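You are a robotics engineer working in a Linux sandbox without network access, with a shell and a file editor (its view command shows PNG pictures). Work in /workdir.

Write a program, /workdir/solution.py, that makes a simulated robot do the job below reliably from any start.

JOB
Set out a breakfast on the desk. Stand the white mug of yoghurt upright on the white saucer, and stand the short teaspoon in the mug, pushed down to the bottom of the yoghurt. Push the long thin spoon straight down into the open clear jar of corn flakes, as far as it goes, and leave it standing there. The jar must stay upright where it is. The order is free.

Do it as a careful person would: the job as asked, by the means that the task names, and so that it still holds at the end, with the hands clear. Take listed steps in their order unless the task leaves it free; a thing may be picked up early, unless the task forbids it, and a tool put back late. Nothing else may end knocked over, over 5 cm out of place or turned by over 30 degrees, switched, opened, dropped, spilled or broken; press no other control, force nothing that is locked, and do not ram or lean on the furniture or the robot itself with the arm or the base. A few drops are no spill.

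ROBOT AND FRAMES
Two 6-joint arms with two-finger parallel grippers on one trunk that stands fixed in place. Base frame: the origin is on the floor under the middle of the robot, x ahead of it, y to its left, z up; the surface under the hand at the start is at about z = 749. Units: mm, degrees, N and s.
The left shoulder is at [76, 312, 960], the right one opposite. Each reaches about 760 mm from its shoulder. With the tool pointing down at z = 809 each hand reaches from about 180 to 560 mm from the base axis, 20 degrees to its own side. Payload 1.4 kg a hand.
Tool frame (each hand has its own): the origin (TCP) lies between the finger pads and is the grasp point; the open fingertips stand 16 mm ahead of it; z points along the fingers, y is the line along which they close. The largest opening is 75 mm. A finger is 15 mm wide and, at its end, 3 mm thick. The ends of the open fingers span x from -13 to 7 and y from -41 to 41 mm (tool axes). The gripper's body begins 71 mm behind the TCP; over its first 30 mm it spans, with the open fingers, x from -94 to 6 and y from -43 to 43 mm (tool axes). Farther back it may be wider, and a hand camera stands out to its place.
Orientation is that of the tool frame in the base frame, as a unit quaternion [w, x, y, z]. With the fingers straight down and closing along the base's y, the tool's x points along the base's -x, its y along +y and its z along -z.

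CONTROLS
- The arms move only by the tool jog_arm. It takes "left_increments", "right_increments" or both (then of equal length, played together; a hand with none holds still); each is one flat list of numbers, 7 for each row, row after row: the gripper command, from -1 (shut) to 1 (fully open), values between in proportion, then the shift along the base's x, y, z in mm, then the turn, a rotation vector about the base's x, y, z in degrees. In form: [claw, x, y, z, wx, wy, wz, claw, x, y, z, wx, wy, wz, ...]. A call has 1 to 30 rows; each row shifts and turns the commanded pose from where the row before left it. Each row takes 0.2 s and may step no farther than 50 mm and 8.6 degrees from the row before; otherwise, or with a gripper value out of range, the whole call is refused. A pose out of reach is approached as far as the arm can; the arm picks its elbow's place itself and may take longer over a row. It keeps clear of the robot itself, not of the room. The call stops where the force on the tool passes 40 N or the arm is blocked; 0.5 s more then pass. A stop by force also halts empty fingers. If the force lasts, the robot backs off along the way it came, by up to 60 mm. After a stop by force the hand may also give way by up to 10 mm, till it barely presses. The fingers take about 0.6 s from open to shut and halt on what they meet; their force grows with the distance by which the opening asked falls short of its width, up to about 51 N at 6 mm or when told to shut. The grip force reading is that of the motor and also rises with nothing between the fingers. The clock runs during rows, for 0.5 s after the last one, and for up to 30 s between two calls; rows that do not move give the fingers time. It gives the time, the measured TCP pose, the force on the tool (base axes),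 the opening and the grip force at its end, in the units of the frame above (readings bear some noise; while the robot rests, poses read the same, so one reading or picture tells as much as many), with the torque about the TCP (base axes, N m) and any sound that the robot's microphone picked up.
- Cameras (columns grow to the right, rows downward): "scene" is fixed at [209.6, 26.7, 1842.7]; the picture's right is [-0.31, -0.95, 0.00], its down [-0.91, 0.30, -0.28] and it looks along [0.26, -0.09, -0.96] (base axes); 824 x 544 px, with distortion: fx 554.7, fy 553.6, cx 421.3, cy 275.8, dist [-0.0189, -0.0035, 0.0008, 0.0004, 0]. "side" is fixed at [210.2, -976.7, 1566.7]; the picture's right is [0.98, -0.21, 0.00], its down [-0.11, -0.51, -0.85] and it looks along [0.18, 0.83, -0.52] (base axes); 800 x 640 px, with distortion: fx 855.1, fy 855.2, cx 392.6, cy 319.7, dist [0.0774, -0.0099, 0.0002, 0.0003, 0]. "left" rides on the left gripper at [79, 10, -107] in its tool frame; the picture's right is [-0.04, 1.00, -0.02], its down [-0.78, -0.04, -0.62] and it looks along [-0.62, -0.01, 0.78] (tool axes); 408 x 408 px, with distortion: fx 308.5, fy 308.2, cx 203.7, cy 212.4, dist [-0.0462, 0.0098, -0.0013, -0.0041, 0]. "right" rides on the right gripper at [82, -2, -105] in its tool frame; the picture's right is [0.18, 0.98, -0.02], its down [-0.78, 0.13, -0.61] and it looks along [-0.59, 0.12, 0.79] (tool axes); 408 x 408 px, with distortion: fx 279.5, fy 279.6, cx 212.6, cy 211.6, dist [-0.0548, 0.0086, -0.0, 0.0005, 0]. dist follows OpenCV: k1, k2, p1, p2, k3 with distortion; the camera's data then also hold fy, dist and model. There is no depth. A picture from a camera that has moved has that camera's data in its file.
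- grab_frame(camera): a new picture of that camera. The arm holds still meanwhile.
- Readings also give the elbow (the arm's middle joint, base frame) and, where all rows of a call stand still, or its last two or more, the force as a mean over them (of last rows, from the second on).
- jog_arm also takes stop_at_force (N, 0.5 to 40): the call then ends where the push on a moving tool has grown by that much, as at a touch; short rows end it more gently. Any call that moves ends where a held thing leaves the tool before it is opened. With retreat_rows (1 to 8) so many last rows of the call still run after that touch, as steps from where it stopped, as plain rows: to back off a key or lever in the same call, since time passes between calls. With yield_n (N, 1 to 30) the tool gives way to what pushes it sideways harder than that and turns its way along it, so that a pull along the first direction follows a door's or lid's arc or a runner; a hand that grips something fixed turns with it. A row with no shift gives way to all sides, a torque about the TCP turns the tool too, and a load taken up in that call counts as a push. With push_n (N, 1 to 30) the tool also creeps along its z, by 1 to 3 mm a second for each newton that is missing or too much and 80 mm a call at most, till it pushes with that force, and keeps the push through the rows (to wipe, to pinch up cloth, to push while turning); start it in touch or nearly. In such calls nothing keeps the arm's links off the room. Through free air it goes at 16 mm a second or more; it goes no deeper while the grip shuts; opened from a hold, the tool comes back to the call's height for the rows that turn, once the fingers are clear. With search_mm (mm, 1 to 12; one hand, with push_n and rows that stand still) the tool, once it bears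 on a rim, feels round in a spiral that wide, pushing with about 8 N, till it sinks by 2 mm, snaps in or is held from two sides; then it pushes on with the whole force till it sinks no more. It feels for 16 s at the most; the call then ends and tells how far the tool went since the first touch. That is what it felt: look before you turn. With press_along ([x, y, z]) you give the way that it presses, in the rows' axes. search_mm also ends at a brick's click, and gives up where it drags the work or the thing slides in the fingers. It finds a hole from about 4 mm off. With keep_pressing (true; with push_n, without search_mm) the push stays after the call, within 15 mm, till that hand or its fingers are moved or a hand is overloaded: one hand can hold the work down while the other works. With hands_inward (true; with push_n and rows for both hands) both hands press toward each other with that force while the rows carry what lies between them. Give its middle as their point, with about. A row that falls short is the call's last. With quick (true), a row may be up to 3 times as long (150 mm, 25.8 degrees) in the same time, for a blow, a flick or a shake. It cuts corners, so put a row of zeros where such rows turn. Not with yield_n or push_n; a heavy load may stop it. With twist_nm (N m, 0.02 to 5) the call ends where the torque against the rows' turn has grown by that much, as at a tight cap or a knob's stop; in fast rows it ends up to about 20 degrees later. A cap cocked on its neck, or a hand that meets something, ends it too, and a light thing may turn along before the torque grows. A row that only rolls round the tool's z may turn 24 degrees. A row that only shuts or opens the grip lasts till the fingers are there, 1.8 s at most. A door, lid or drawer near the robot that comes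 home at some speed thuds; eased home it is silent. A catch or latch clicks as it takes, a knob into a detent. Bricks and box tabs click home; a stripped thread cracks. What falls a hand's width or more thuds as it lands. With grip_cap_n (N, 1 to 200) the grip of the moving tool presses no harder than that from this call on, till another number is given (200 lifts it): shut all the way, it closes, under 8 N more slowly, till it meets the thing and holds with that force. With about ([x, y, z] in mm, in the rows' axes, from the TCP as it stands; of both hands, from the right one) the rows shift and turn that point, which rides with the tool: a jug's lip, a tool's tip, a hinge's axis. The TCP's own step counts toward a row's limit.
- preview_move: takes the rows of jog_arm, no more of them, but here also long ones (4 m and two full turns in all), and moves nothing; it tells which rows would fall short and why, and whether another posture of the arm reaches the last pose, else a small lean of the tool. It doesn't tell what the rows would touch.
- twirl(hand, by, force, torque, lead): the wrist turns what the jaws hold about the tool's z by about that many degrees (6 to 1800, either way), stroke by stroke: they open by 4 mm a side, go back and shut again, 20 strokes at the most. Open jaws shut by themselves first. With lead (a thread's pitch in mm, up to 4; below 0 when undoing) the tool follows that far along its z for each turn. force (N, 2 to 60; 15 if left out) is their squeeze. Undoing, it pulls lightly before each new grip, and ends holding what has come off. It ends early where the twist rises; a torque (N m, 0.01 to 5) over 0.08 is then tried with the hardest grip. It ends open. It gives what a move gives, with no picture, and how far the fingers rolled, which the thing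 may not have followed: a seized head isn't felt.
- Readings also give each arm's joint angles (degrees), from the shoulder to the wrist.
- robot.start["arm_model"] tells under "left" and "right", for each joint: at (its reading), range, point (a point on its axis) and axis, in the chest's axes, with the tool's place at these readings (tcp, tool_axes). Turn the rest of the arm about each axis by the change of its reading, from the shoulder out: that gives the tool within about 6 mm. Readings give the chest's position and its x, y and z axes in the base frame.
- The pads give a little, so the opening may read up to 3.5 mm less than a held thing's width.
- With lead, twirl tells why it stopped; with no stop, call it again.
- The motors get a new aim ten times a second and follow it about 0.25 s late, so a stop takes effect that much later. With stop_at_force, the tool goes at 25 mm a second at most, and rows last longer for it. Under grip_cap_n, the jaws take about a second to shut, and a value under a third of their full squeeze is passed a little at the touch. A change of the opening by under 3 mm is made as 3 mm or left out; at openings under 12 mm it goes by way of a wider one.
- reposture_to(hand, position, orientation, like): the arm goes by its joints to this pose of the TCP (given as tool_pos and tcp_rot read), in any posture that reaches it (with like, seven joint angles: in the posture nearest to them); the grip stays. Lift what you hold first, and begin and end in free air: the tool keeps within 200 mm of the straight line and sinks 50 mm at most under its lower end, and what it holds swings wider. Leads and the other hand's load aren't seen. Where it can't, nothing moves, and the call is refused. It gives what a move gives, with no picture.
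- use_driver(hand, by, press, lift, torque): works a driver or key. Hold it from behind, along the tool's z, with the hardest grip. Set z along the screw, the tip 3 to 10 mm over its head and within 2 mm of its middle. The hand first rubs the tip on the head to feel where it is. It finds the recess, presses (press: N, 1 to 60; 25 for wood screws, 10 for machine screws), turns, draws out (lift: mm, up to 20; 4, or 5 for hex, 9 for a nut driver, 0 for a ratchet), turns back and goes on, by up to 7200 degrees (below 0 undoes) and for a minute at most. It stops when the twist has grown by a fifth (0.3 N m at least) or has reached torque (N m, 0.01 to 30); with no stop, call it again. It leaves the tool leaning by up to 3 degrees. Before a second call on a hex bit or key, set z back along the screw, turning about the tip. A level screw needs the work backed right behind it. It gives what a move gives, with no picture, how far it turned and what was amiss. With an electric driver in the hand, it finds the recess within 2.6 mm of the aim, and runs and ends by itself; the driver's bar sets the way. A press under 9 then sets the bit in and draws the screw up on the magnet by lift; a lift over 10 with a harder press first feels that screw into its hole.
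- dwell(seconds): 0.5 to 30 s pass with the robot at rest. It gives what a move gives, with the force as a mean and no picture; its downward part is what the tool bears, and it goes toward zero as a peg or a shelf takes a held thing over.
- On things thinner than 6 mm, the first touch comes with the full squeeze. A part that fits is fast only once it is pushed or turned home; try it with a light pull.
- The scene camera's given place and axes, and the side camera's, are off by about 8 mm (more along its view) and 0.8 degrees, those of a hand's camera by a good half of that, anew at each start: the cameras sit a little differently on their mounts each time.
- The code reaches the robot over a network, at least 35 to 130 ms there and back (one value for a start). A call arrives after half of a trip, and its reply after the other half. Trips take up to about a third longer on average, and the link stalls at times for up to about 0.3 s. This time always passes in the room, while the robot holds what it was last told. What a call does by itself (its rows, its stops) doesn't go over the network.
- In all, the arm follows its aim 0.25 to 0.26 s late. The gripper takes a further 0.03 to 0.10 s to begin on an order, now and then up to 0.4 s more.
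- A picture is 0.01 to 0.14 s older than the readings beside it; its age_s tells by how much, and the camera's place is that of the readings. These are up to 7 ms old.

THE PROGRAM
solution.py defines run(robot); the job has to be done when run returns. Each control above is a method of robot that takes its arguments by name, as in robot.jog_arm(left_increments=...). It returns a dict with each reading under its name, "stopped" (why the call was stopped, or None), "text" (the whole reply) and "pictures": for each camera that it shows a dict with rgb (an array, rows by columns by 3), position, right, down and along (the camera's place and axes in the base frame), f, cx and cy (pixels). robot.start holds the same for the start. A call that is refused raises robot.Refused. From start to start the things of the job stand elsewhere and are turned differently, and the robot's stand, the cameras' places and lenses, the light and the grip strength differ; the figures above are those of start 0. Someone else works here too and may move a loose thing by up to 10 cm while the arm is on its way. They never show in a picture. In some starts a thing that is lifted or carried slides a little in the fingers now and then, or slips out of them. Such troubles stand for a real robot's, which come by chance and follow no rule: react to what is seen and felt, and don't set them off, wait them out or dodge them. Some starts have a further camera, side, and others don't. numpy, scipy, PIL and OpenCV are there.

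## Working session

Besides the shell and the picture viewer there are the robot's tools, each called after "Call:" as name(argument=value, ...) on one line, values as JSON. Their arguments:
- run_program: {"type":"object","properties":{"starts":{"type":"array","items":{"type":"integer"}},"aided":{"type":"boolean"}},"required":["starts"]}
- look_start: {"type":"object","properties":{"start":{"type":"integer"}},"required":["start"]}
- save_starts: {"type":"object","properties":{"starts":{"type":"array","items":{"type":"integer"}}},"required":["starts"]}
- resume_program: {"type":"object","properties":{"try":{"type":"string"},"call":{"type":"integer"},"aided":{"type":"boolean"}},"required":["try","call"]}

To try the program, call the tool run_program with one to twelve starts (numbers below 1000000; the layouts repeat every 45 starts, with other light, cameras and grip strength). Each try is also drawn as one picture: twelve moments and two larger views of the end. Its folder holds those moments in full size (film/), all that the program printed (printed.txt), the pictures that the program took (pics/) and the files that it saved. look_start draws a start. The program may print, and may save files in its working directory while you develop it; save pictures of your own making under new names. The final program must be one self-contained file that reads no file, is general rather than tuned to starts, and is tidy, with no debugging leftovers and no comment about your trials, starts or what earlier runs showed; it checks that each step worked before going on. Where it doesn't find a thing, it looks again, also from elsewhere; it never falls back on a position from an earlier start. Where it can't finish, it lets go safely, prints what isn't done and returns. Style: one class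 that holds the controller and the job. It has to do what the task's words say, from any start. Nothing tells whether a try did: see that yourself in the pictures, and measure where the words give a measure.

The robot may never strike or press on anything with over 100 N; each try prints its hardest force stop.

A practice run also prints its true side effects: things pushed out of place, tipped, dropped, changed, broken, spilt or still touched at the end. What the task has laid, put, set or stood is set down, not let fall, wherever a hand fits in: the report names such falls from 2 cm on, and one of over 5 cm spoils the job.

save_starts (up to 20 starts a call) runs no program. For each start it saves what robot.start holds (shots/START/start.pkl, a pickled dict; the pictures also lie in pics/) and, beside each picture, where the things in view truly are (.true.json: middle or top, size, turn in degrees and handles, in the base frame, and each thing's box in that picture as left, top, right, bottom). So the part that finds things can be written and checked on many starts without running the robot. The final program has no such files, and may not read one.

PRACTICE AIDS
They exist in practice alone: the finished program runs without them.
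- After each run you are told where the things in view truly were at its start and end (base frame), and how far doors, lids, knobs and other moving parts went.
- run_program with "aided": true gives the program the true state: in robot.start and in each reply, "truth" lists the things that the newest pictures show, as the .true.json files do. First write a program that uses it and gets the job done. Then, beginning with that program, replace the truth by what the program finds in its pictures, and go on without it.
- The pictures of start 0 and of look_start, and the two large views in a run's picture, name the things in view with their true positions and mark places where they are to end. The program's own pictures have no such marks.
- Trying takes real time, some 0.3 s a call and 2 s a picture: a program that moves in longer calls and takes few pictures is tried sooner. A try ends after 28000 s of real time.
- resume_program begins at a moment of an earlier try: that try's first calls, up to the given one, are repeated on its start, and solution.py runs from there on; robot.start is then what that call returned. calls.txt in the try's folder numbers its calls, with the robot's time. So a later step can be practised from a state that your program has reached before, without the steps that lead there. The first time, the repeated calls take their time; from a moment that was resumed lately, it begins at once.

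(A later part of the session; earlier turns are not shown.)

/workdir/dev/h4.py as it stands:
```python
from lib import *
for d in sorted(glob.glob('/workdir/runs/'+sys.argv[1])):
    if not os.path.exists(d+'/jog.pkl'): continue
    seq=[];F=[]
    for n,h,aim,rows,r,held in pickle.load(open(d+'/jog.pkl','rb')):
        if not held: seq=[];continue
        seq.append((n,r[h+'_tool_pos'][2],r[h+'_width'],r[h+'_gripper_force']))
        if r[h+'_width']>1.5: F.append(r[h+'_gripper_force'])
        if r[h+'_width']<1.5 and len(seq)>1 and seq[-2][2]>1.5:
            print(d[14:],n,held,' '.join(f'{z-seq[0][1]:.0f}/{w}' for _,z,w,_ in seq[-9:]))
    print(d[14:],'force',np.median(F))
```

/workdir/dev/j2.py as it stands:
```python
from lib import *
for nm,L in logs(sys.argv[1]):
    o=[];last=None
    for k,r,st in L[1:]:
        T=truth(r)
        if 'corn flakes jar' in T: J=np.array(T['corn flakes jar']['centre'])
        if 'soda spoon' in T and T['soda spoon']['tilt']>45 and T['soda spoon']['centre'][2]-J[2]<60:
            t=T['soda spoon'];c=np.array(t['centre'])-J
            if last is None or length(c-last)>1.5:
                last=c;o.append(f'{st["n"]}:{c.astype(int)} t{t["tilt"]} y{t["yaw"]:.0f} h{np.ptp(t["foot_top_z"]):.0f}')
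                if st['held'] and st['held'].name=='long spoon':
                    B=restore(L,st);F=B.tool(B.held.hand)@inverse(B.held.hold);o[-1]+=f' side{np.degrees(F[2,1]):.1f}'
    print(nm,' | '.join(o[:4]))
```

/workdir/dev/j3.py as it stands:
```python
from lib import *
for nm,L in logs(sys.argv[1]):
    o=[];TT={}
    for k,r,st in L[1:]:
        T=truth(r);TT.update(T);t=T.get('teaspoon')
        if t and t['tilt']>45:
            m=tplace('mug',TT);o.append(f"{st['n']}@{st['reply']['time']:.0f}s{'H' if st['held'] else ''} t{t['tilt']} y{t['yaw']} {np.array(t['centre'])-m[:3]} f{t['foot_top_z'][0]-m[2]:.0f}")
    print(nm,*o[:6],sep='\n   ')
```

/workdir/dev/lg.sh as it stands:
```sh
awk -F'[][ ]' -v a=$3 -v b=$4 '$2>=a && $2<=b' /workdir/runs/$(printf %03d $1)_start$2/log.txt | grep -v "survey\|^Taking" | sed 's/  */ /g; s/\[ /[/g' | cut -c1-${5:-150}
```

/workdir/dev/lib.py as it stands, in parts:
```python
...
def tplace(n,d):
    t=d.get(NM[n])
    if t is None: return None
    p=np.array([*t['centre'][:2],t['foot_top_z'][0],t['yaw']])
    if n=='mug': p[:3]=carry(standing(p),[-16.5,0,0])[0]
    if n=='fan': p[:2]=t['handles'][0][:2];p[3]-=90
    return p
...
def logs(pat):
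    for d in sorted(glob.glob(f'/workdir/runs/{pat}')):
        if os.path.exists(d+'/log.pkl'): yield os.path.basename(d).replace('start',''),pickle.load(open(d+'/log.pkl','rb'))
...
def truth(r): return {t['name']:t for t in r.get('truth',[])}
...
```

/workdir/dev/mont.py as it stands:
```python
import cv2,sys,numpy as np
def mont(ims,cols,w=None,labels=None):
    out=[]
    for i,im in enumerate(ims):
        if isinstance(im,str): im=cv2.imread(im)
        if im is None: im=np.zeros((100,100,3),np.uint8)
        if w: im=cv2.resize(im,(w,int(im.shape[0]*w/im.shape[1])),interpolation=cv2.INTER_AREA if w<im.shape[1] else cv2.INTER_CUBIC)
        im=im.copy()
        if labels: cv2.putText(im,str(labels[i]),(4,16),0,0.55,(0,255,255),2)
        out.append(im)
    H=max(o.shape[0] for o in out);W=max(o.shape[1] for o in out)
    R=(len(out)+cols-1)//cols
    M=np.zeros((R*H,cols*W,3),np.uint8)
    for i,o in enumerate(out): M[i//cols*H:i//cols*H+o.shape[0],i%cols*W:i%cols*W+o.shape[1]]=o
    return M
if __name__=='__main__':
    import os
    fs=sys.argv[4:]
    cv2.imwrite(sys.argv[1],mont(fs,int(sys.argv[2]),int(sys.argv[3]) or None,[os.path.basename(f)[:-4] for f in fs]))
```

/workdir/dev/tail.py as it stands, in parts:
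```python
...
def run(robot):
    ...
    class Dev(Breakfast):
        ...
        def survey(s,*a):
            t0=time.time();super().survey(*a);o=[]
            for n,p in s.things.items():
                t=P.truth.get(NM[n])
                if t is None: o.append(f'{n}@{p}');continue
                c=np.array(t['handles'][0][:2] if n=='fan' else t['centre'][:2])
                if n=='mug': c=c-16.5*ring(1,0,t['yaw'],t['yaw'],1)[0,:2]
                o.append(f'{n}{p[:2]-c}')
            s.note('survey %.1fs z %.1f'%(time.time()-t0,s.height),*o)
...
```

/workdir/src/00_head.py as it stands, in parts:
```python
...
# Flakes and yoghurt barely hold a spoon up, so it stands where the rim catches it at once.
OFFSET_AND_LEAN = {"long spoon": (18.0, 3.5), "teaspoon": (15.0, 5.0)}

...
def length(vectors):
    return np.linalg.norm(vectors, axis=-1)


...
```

```bash
cd /workdir/dev; tail -5 ../runs/025_start4/log.txt; for d in ../runs/025_*; do grep -h "Error" $d/log.txt; done | sort | uniq -c; sed -i 's/t=P.truth.get(NM\[n\])/t=P.truth.get(NM.get(n))/' tail.py; python3 brief.py 25 | grep -v "File\|self\.\|Error\|with con\|t=P\|Traceback\|~~" | cut -c1-170; python3 j2.py '025*' | cut -c1-150
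```

```text
  File "solution.py", line 1440, in survey
    t=P.truth.get(NM[n])
                  ~~^^^
KeyError: 'standing long spoon'

     12 KeyError: 'standing long spoon'
== 25:10 
3 lon L~18 z1. -25.9/17. 
27 lon L~22 z1. -25.9/17. cl0.91 down=1.1 shut=10.7 t1 t0 bottom=0.9 t0 
== 25:11 
3 lon L21 z1. -81./16. 
== 25:15 
3 lon R15 z1. -65./16. 
24 lon R~22 z1. -4./18. cl0.83 down=3.1 shut=10.9 t0 t1 bottom=1.2 t0 
== 25:16 
3 lon L~-2 z0.9 -12.9/17.4 
24 lon L~4 z0.7 14./16.6 cl0.83 down=2.5 shut=10.8 !41 held thing left the tool 
== 25:17 
3 lon L23 z1. -84./18. 
== 25:18 
3 lon R15 z1. -65./16. 
24 lon L~20 z1. -73.9/17. 
44 lon L~22 z1. -73.9/17. cl0.89 down=1.4 shut=10.5 t1 t0 bottom=1.2 t0 
== 25:4 
3 lon L22 z0.9 -90./20.2 
== 25:53 
3 lon L15 z0.9 -90./20.2 
== 25:59 
3 lon L~18 z1. 41./16. 
25 lon L~22 z1. 41./16. cl0.85 down=-1.0 shut=11.0 t1 t1 bottom=-2.0 t0 
== 25:6 
3 lon R23 z0.9 -92.9/17.4 
== 25:65 
3 lon L~7 z0.8 20.8/17.2 
23 lon L~11 z0.8 7.2/16.7 cl0.86 !28 the long spoon is no longer where it was 
30 lon L~9 z0.8 7.2/16.7 cl0.8 down=4.8 shut=10.7 t1 t1 bottom=5.4 t0 
== 25:7 
3 lon L~13 z1. -65.5/17.1 
26 lon L~16 z1. -65.5/17.1 cl0.8 down=1.1 shut=10.7 t0 t1 bottom=-0.7 t0 
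025_10 112:[-19  10  37] t94 y-25 h216 side-0.0 | 126:[-23  13  36] t98 y-32 h214
025_11 67:[-18   9  37] t95 y-19 h215 side0.3 | 80:[-24  11  36] t98 y-21 h214
025_15 107:[-18  -6  36] t98 y23 h215 side0.1 | 120:[-22  -7  35] t102 y19 h212
025_16 87:[-19 -11  37] t93 y33 h216 side0.3 | 101:[-24 -14  36] t97 y28 h215
025_17 70:[-16  10  36] t97 y-30 h215 side-0.0 | 84:[-21  13  35] t100 y-31 h213
025_18 124:[-18  16  37] t93 y-36 h216 side0.0 | 138:[-20  18  37] t97 y-41 h215
025_4 70:[-22   7  37] t94 y-22 h216 side0.2 | 83:[-26   9  37] t97 y-20 h216
025_53 70:[-28   4  37] t93 y-8 h216 side-0.0
025_59 103:[-29   8  37] t93 y-25 h216 side-0.1
025_6 67:[ -1 -24  37] t93 y103 h216 side-0.3 | 81:[ -1 -27  37] t97 y88 h215
025_65 110:[ -4 -23  37] t94 y61 h216 side0.3 | 123:[ -3 -27  36] t98 y69 h214
025_7 105:[-19  14  37] t94 y-28 h216 side0.1 | 118:[-22  16  36] t96 y-31 h215
```

```bash
cd /workdir/dev; sh lg.sh 25 15 60 107 | grep -v confirm | tail -22; sh lg.sh 25 17 24 70 | grep -v confirm| tail -12;  sh lg.sh 25 7 24 105 | grep -v confirm| tail -10; grep -h "plan" ../runs/025_start{15,17,7}/log.txt
```

```text
[86 170s] truth scene [543.0, -127.0, 1039.0] 25.0 97 [932.0, 1147.0] model [537.8 -127.4 1039.4] [5.5 2.5 -99.8]
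[87 170s] truth right [543.0, -127.0, 1039.0] 25.0 97 [932.0, 1147.0] model [537.8 -127.4 1039.4] [5.5 2.5 -99.8]
[88 171s] step [-2.1 0. -0.5] [-0.2 0.6 0. ] z 346.2 [-0.5, -0.2, 0.9] 10.9
[89 173s] step [-0.4 -1. 6.6] [0.2 -0.6 -0.1] z 334.8 [0.4, 1.5, 3.1] 10.9
[90 174s] step [-0.1 -0.3 0.9] [-0.1 -0.4 0.1] z 317.7 [-0.7, 1.2, 1.1] 10.9
[91 176s] step [0.6 -0.5 -1.3] [-0.4 0.3 -0. ] z 298.3 [-0.1, 1.1, 2.5] 10.9
[92 177s] step [0.3 -0.6 1.3] [-0. -0.1 -0.1] z 281.7 [0.2, 0.3, 1.3] 10.9
[93 179s] step [-1. 0.6 -1.9] [-0. 0. 0.1] z 261.8 [0.3, 0.4, 1.2] 10.9
[94 180s] step [0.1 -0.1 0.7] [-0. 0. 0.] z 244.5 [0.0, -0.7, 1.8] 10.9
[95 182s] step [-0.3 0.2 0.3] [-0. -0.1 0. ] z 226.9 [-1.3, 0.4, 4.0] 10.9
[96 183s] step [1.1 -0.3 2.8] [0.2 -0.6 -0.1] z 213.5 [0.7, 0.2, 4.5] 10.9
[97 184s] step [0.8 -0.5 3.4] [0.2 -0.7 -0.1] z 208.0 [1.8, 1.7, 2.4] 10.9
[98 185s] step [0.8 0.4 1.8] [0.2 -0.6 0. ] z 206.3 [-0.5, -0.3, 3.4] 10.9
[99 186s] step [0.8 0.5 1.9] [0.1 -0.1 0. ] z 202.2 [0.5, 0.5, 2.4] 10.9
[100 187s] step [0.3 0.3 0.9] [0.2 -0.3 0. ] z 197.1 [1.0, 1.2, 3.6] 10.9
[101 188s] step [0.5 0.2 5. ] [0.2 -0.6 0. ] z 196.1 [-0.3, 0.3, 4.1] 10.9
[102 189s] step [0.6 1.2 4.5] [0.3 -0.8 0.1] z 194.6 [-0.8, -0.8, 5.4] 10.9
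[103 190s] step [2.1 0.2 6. ] [0.4 -1.3 0. ] z 194.5 [-1.4, -0.2, 7.0] 10.9
[103 190s] touch 0.02
[104 191s] bottom -1.51
[106 194s] step [0.3 0.8 -0. ] [0.2 -0.6 0. ] z 196.1 [0.7, -0.2, -5.1] 10.9
[107 194s] truth right [544.0, -127.0, 871.0] 23.0 98 [764.0, 979.0] model [538.6 -127.2 871. ] [6.8 2.4 -99.7]
[59 133s] step [1.3 0.7 3.2] [-0.2 -0.4 0.1] z 212.4 [-0.2, 0.6, 4.1] 11.0
[60 134s] step [-1.2 -1.2 4. ] [-0.4 -0.7 -0.2] z 208.5 [0.5, 0.1, 3.5] 11.0
[61 135s] step [-1.1 -0. -1.4] [0. 0. -0.1] z 203.1 [-1.8, 2.2, 1.4] 11.0
[62 136s] step [0.7 0.8 2.4] [-0.1 -0.2 0. ] z 199.5 [-5.0, 3.1, 3.6] 11.0
[63 137s] step [0.9 -1.3 4.2] [-0.3 -0.6 -0.1] z 197.7 [-0.2, 0.8, 3.9] 11.0
[64 138s] step [1.3 -1.3 5.7] [-0.7 -1. 0. ] z 197.4 [-0.6, 1.0, 2.8] 11.0
[65 139s] step [0.7 -2. 5.5] [-0.7 -1.1 -0.1] z 197.0 [-1.3, 0.7, 3.2] 11.0
[65 139s] touch 2.46
[66 140s] bottom 0.79
[68 143s] step [1.5 -2.6 0.3] [-0.7 -1. -0.1] z 198.4 [3.0, -1.4, -2.9] 11.0
[69 145s] step [0.8 -0.1 0.7] [-0.1 -0.2 0. ] z 198.8 [1.6, -0.8, -1.2] 11.0
[70 145s] truth left [560.0, -16.0, 858.0] -30.0 97 [751.0, 966.0] model [560. -18.2 863.2] [5.6 -3.2 -99.8]
[96 189s] step [0.4 0.6 3.4] [-0.3 -0.7 0.1] z 194.6 [0.6, -0.2, 2.5] 10.9
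[97 190s] step [-0.9 -0.6 0.8] [-0.2 -0.4 -0.1] z 189.4 [-3.6, 2.3, 3.6] 10.9
[98 191s] step [0.5 -0.3 2.2] [-0.3 -0.5 0. ] z 185.6 [-1.8, 1.5, 3.4] 10.9
[99 192s] step [1.5 -1.1 6. ] [-0.5 -1. -0.1] z 185.5 [-1.1, 1.2, -1.0] 10.9
[100 193s] step [1.5 -0.2 4. ] [-0.3 -0.7 -0. ] z 183.6 [-1.9, 1.1, 3.6] 10.9
[101 194s] step [2.1 -0.4 5.8] [-0.4 -1. -0. ] z 183.4 [-0.8, 0.1, 5.2] 10.9
[101 194s] touch 4.81
[102 196s] bottom 3.35
[104 198s] step [1. -0.6 0.1] [-0.4 -0.6 0. ] z 185.0 [1.5, -0.6, -2.2] 10.9
[105 198s] truth left [496.0, 80.0, 867.0] -28.0 94 [759.0, 975.0] model [489.4 83.8 869.8] [6.4 -3.8 -99.7]
[3 13s] plan long spoon right True 14.51 [ 0. -0. -1.] [-65.   0.  16.]
[24 68s] plan long spoon right False 21.5 [ 0.2 -0.  -1. ] [-4.  0. 18.]
[63 127s] plan long spoon right True 28.0 [ 0.2 -0.  -1. ] [-84.   0.  18.]
[3 12s] plan long spoon left True 22.71 [ 0.2 -0.  -1. ] [-84.   0.  18.]
[25 76s] plan long spoon left True 26.97 [ 0.2 -0.  -1. ] [-84.   0.  18.]
[3 16s] plan long spoon left False 12.95 [-0.2 -0.  -1. ] [-65.5   0.   17.1]
[26 77s] plan long spoon left False 15.57 [-0.2 -0.  -1. ] [-65.5   0.   17.1]
[64 139s] plan long spoon left True 20.1 [ 0.2 -0.  -1. ] [-68.   0.  18.]
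```

```bash
cd /workdir; cat src/*.py dev/tail.py > solution.py; rm -rf runs/025_*/pics; df -h . | tail -1
```

```text
/dev/vda        252G  4.3G   77G   6% /
```

Call:
run_program(starts=[54,21], aided=true)

```text
start 54: the program ran to its end; ended at 415 s after 226 calls; force stops 0; side effects: none; picture: runs/026_start54/film.png
truly, at the start (base frame, mm): diner mug middle [673.0, -238.0, 795.0], turned -18.0 degrees; saucer middle [433.0, -199.0, 759.0], turned 9.0 degrees; teaspoon middle [326.0, -59.0, 751.0], turned -84.0 degrees; soda spoon middle [421.0, 42.0, 751.0], turned -106.0 degrees; corn flakes jar middle [507.0, -14.0, 823.0], turned 13.0 degrees; dial middle [325.0, -322.0, 796.0], turned to 0.0 degrees (shut 0.0, open 355.0); kitchen timer middle [325.0, -322.0, 765.0], turned -58.0 degrees; desk fan speed dial middle [487.0, 232.0, 795.0], turned to 0.0 degrees (shut 0.0, open 120.0); desk fan vanes middle [515.0, 238.0, 1013.0], turned to 0.0 degrees (shut 0.0, open 180.0); desk fan middle [556.0, 247.0, 948.0], turned -78.0 degrees; desk drawer middle [430.0, -63.0, 640.0], slid to 0.0 (shut 0.0, open 300.0); corn flakes jar cap middle [671.0, -12.0, 756.0], turned -148.0 degrees
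truly, at the end (base frame, mm): diner mug middle [447.0, -192.0, 804.0], turned 30.0 degrees; saucer middle [433.0, -199.0, 759.0], turned 9.0 degrees; teaspoon middle [409.0, -186.0, 839.0], turned -21.0 degrees; soda spoon middle [482.0, -25.0, 860.0], turned 29.0 degrees; corn flakes jar middle [507.0, -14.0, 823.0], turned 13.0 degrees; desk fan vanes middle [515.0, 238.0, 1013.0], turned to 0.0 degrees (shut 0.0, open 180.0); dial middle [325.0, -322.0, 796.0], turned to 0.0 degrees (shut 0.0, open 355.0); kitchen timer middle [325.0, -322.0, 765.0], turned -58.0 degrees; desk fan middle [556.0, 247.0, 948.0], turned -78.0 degrees; desk fan speed dial middle [487.0, 232.0, 795.0], turned to 0.0 degrees (shut 0.0, open 120.0); sales ledger middle [457.0, -775.0, 1001.0], turned 179.0 degrees
truly, parts that move: dial turns from 0 (shut) to 355 (open) degrees: 0 at the start, 0 to 0 on the way, 0 at the end; desk fan speed dial turns from 0 (shut) to 120 (open) degrees: 0 at the start, 0 to 0 on the way, 0 at the end; desk fan vanes turns from 0 (shut) to 180 (open) degrees: 0 at the start, 0 to 0 on the way, 0 at the end; desk drawer slides from 0 (shut) to 300 (open) mm: 0 at the start, 0 to 0 on the way, 0 at the end; permit file drawer slides from 0 (shut) to 360 (open) mm: 0 at the start, 0 to 0 on the way, 0 at the end; first aid cabinet door turns from 0 (shut) to 105 (open) degrees: 0 at the start, 0 to 0 on the way, 0 at the end

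start 21: the program ran to its end; ended at 663 s after 390 calls; force stops 0; side effects: none; picture: runs/026_start21/film.png
truly, at the start (base frame, mm): diner mug middle [722.0, -84.0, 799.0], turned 28.0 degrees; saucer middle [549.0, -178.0, 763.0], turned -86.0 degrees; teaspoon middle [386.0, -107.0, 754.0], turned 78.0 degrees; soda spoon middle [481.0, 139.0, 754.0], turned 118.0 degrees; corn flakes jar middle [637.0, 58.0, 827.0], turned -86.0 degrees; dial middle [404.0, -291.0, 800.0], turned to 0.0 degrees (shut 0.0, open 355.0); kitchen timer middle [404.0, -291.0, 769.0], turned -47.0 degrees; desk fan speed dial middle [691.0, 292.0, 799.0], turned to 0.0 degrees (shut 0.0, open 120.0); desk fan vanes middle [710.0, 271.0, 1017.0], turned to 0.0 degrees (shut 0.0, open 180.0); desk fan middle [737.0, 239.0, 951.0], turned -140.0 degrees; desk drawer middle [493.0, 25.0, 644.0], slid to 0.0 (shut 0.0, open 300.0); permit file drawer middle [453.0, -674.0, 794.0], slid to 0.0 (shut 0.0, open 360.0); sales ledger middle [573.0, -677.0, 1004.0], turned 178.0 degrees; corn flakes jar cap middle [756.0, 55.0, 760.0], turned 132.0 degrees
truly, at the end (base frame, mm): diner mug middle [555.0, -159.0, 808.0], turned 63.0 degrees; saucer middle [549.0, -178.0, 763.0], turned -86.0 degrees; teaspoon middle [520.0, -175.0, 843.0], turned 9.0 degrees; soda spoon middle [611.0, 65.0, 864.0], turned -20.0 degrees; corn flakes jar middle [637.0, 58.0, 827.0], turned -86.0 degrees; dial middle [404.0, -291.0, 800.0], turned to 0.0 degrees (shut 0.0, open 355.0); kitchen timer middle [404.0, -291.0, 769.0], turned -47.0 degrees; desk fan vanes middle [710.0, 271.0, 1017.0], turned to 0.0 degrees (shut 0.0, open 180.0)
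truly, parts that move: dial turns from 0 (shut) to 355 (open) degrees: 0 at the start, 0 to 0 on the way, 0 at the end; desk fan speed dial turns from 0 (shut) to 120 (open) degrees: 0 at the start, 0 to 0 on the way, 0 at the end; desk fan vanes turns from 0 (shut) to 180 (open) degrees: 0 at the start, 0 to 0 on the way, 0 at the end; desk drawer slides from 0 (shut) to 300 (open) mm: 0 at the start, 0 to 0 on the way, 0 at the end; permit file drawer slides from 0 (shut) to 360 (open) mm: 0 at the start, 0 to 0 on the way, 0 at the end; first aid cabinet door turns from 0 (shut) to 105 (open) degrees: 0 at the start, 0 to 0 on the way, 0 at the end
```

```bash
cd /workdir/dev; cat > judge.py <<'E'
from lib import *
for nm,L in logs(sys.argv[1]):
    TT=truth(L[0][1]);J0=TT['corn flakes jar']['centre']
    for k,r,st in L[1:]: TT.update(truth(r))
    m,s,j=(tplace(n,TT) for n in('mug','saucer','jar'));t,l=TT['teaspoon'],TT['soda spoon']
    f=lambda t,h:f"r{length(t['centre'][:2]-h[:2]):.0f} f{t['foot_top_z'][0]-h[2]:.0f} t{t['tilt']-90}"
    print(nm,f"mug {length((m-s)[:2]):.1f} z{m[2]-s[2]:.0f} t{TT['diner mug']['tilt']} | tea",f(t,m),'| long',f(l,j),f'| jar {length(j[:2]-J0[:2]):.0f} | {st["reply"]["time"]:.0f}s')
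E
python3 brief.py 26 | cut -c1-170; python3 judge.py '026*'
```

```text
== 26:21 
3 lon L~18 z1. 63./16. 
24 lon L~22 z1. 63./16. cl0.77 down=4.0 shut=10.8 t1 t2 bottom=3.1 t0 
60 lon L28 z1. -84./18. cl0.92 down=2.8 shut=10.9 t1 t93 touch=1.7 bottom=1.5 t94 
117 mug R~12 z0.5  
138 mug R~15 z0.5  cl0.35 down=-2.6 shut=10.7 t0 t1 bottom=-3.7 t1 
199 mug R30 z1.  cl0.59 down=-1.0 shut=9.6 t1 t1 bottom=-1.1 t2 off6.41 
243 tea R~21 z1. -41.4/17. cl0.87 down=1.6 shut=10.7 !259 held thing left the tool off6.42 
264 tea R15 z0.9 -60.4/17.4 cl0.89 down=1.5 shut=10.8 t1 !283 held thing left the tool off6.4 
288 tea R~20 z1. -38.5/16. cl0.78 down=2.8 shut=10.9 t2 t2 bottom=1.7 t0 off6.33 
324 tea R28 z1. -51.5/18. cl0.96 down=2.3 shut=10.9 !339 held thing left the tool off6.32 
344 tea R26 z1. -51.5/18. cl0.96 down=2.1 shut=10.9 t1 t95 touch=0.9 bottom=-0.9 t95 off6.03
== 26:54 
3 lon R~-0 z0.8 -57.3/16.7 
23 lon R~5 z0.8 -57.3/16.7 cl0.98 down=1.4 shut=10.6 t1 t3 bottom=-0.5 t2 
63 lon R28 z1. -84./18. cl0.13 !69 the long spoon is no longer where it was 
72 lon R25 z1. -84./18. cl0.99 down=0.1 shut=11.0 t1 t93 touch=-3.1 bottom=-3.9 t94 
129 mug R26 z0.8  cl0.54 down=0.0 shut=4.2 t1 t1 bottom=-2.3 t1 off1.88 
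177 tea R28 z1. -51.5/18. cl0.94 down=0.9 shut=11.0 t1 t96 touch=-4.0 bottom=-3.7 t96 off1.78
026_21 mug 4.5 z9 t0 | tea r28 f7 t6 | long r27 f4 t7 | jar 0 | 663s
026_54 mug 1.3 z9 t0 | tea r28 f7 t8 | long r27 f4 t6 | jar 0 | 415s
```

```bash
cd /workdir/dev; python3 h4.py '02[056]*'; python3 h4.py '018*'; sh lg.sh 26 21 252 284 | grep -v confirm; python3 j3.py '026*'
```

```text
020_start23 force 56.0
020_start25 119 long spoon 0/11.0 1/11.0 10/11.0 27/11.0 40/0.0
020_start25 force 51.0
020_start37 force 52.0
020_start54 force 59.0
020_start57 force 59.0
020_start58 force 52.0
025_start10 force 55.0
025_start11 force 54.0
025_start15 force 51.0
025_start16 41 long spoon 0/10.8 0/10.8 12/10.8 28/10.8 38/0.0
025_start16 force 50.9
025_start17 force 55.05
025_start18 force 59.0
025_start4 force 53.0
025_start53 force 57.9
025_start59 force 51.1
025_start6 force 57.0
025_start65 force 57.0
025_start7 force 56.0
026_start21 259 teaspoon 0/10.7 -0/10.7 11/10.7 29/0.0
026_start21 283 teaspoon 0/10.8 0/10.8 14/10.8 30/10.8 42/10.8 68/0.0
026_start21 339 teaspoon 0/10.9 0/10.9 11/10.9 28/0.0
026_start21 force 52.0
026_start54 force 59.1
018_start19 164 mug 0/11.2 5/11.2 6/11.2 6/11.2 58/0.0
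018_start19 193 mug 0/11.4 33/0.0
018_start19 217 mug 0/11.4 6/11.4 5/11.4 14/11.4 13/11.4 14/11.4 86/0.0
018_start19 292 mug 0/5.7 4/5.7 9/5.7 17/5.7 29/5.7 42/5.7 43/5.7 74/0.0
018_start19 360 teaspoon 0/10.9 1/10.9 13/10.9 31/10.9 41/0.0
018_start19 382 teaspoon 0/10.9 1/10.9 12/10.9 32/0.0
018_start19 force 55.0
018_start3 91 long spoon 0/10.9 1/10.9 12/10.9 31/0.0
018_start3 204 mug 21/7.8 38/7.8 24/7.8 3/7.8 8/7.8 16/7.8 20/7.8 19/7.8 59/0.0
018_start3 force 57.0
018_start46 force 53.0
018_start5 force 56.0
[252 436s] step [-0.5 -0.4 1.2] [-0. 0.2 0.2] z 18.6 [-2.0, -1.9, 3.8] 43.6
[253 437s] step [-0.8 0.2 5.7] [-0.1 0.3 0.3] z 18.4 [-4.6, -2.2, 7.3] 43.6
[254 438s] step [-0.7 0.2 6. ] [-0.1 0.2 -0.2] z 18.4 [-2.1, -1.7, 9.9] 43.6
[255 439s] down 1.6
[256 441s] shut 10.7 52.1
[258 443s] step [-4.4 -2.7 -7. ] [-0.4 1. -0.3] z 30.0 [-0.2, -0.4, -2.1] 10.7
[259 445s] TROUBLE stopped in row 3 (right hand): the held thing left the tool; the commanded pose is now the measured one
[260 446s] step [-2.5 -1.8 -4.6] [-0.3 0.6 -0.1] z 61.1 [0.5, -0.1, -1.0] 0.0
[261 447s] step [0.3 0.5 0. ] [-0. 0.1 -0. ] z 79.1 [1.8, 0.6, -2.3] 0.0
[262 448s] step [-0.6 0.1 -1. ] [-0.1 0.3 -0. ] z 86.7 [0.4, 0.5, -2.9] 0.0
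[264 453s] mug off saucer 6.42
[264 453s] plan teaspoon right True 15.37 [0.3 -0. -0.9] [-60.4 0. 17.4]
[267 466s] step [0.9 0. 0.5] [-0. -0.3 -0. ] z 58.0 [0.3, -1.3, 1.4] 43.6
[269 466s] close look teaspoon [-0. 1.8 0. 0.9] 0.89 1.0
[270 468s] step [-0.1 0.8 0.9] [0.1 -0.2 0. ] z 40.9 [0.6, -0.9, 1.6] 43.6
[271 469s] step [-0.3 0.5 0.6] [0.1 -0.3 0.3] z 29.8 [-0.9, -1.0, 3.1] 43.6
[272 470s] step [-3.6 -2.1 -3.1] [-0.4 0.9 0.2] z 24.3 [-3.5, -1.1, 1.0] 43.6
[273 471s] step [2.1 1.5 1.4] [0.2 -0.5 -0.1] z 19.7 [2.5, 0.3, -0.3] 43.6
[274 472s] step [2. 1.4 5.2] [0.2 -0.5 0. ] z 18.9 [-1.7, -0.4, 4.4] 43.6
[275 473s] step [1.8 0.7 5.4] [0.1 -0.3 -0.1] z 18.3 [-4.2, -1.4, 8.4] 43.6
[276 474s] down 1.47
[277 476s] shut 10.8 51.6
[279 479s] step [-5.5 -1.6 -4.7] [-0.3 1.1 -0.1] z 32.1 [2.7, 0.2, -4.3] 10.8
[280 480s] step [0.9 -0.7 -1.4] [-0.1 0.2 -0.2] z 48.7 [-0.3, -0.1, -2.7] 10.8
[281 481s] step [2.3 1.2 3.1] [0.3 -0.7 0. ] z 60.6 [-0.2, -0.8, -1.7] 10.8
[282 481s] truth right [384.0, -110.0, 796.0] 77.0 1 [793.0, 799.0] model [389.1 -106.6 796.7] [20.5 97.9 0.7]
[283 483s] TROUBLE stopped in row 6 (right hand): the held thing left the tool; the commanded pose is now the measured one
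[284 485s] step [-2.1 -1.6 -6.8] [-0.4 0.8 -0. ] z 101.2 [-0.7, -0.2, -2.1] 0.0
026_21
   365@627sH t95 y20.0 [-27.5  -2.3 194. ] f118
   366@627sH t95 y20.0 [-27.5  -2.3 194. ] f118
   380@645sH t95 y20.0 [-26.5  -2.3  83. ] f7
   390@663s t96 y9.0 [-27.5  -1.3  82. ] f7
026_54
   199@373sH t96 y-18.0 [-25.7  10.2 195. ] f120
   200@373sH t96 y-18.0 [-25.7  10.2 195. ] f120
   215@394sH t96 y-13.0 [-22.7  12.2  83. ] f7
   226@415s t98 y-21.0 [-23.7  14.2  82. ] f7
```

```bash
cd /workdir; sed -i 's/"teaspoon": (15.0, 5.0)/"teaspoon": (13.0, 5.0)/' src/00_head.py; cat src/*.py dev/tail.py > solution.py
```

```text
(no output)
```

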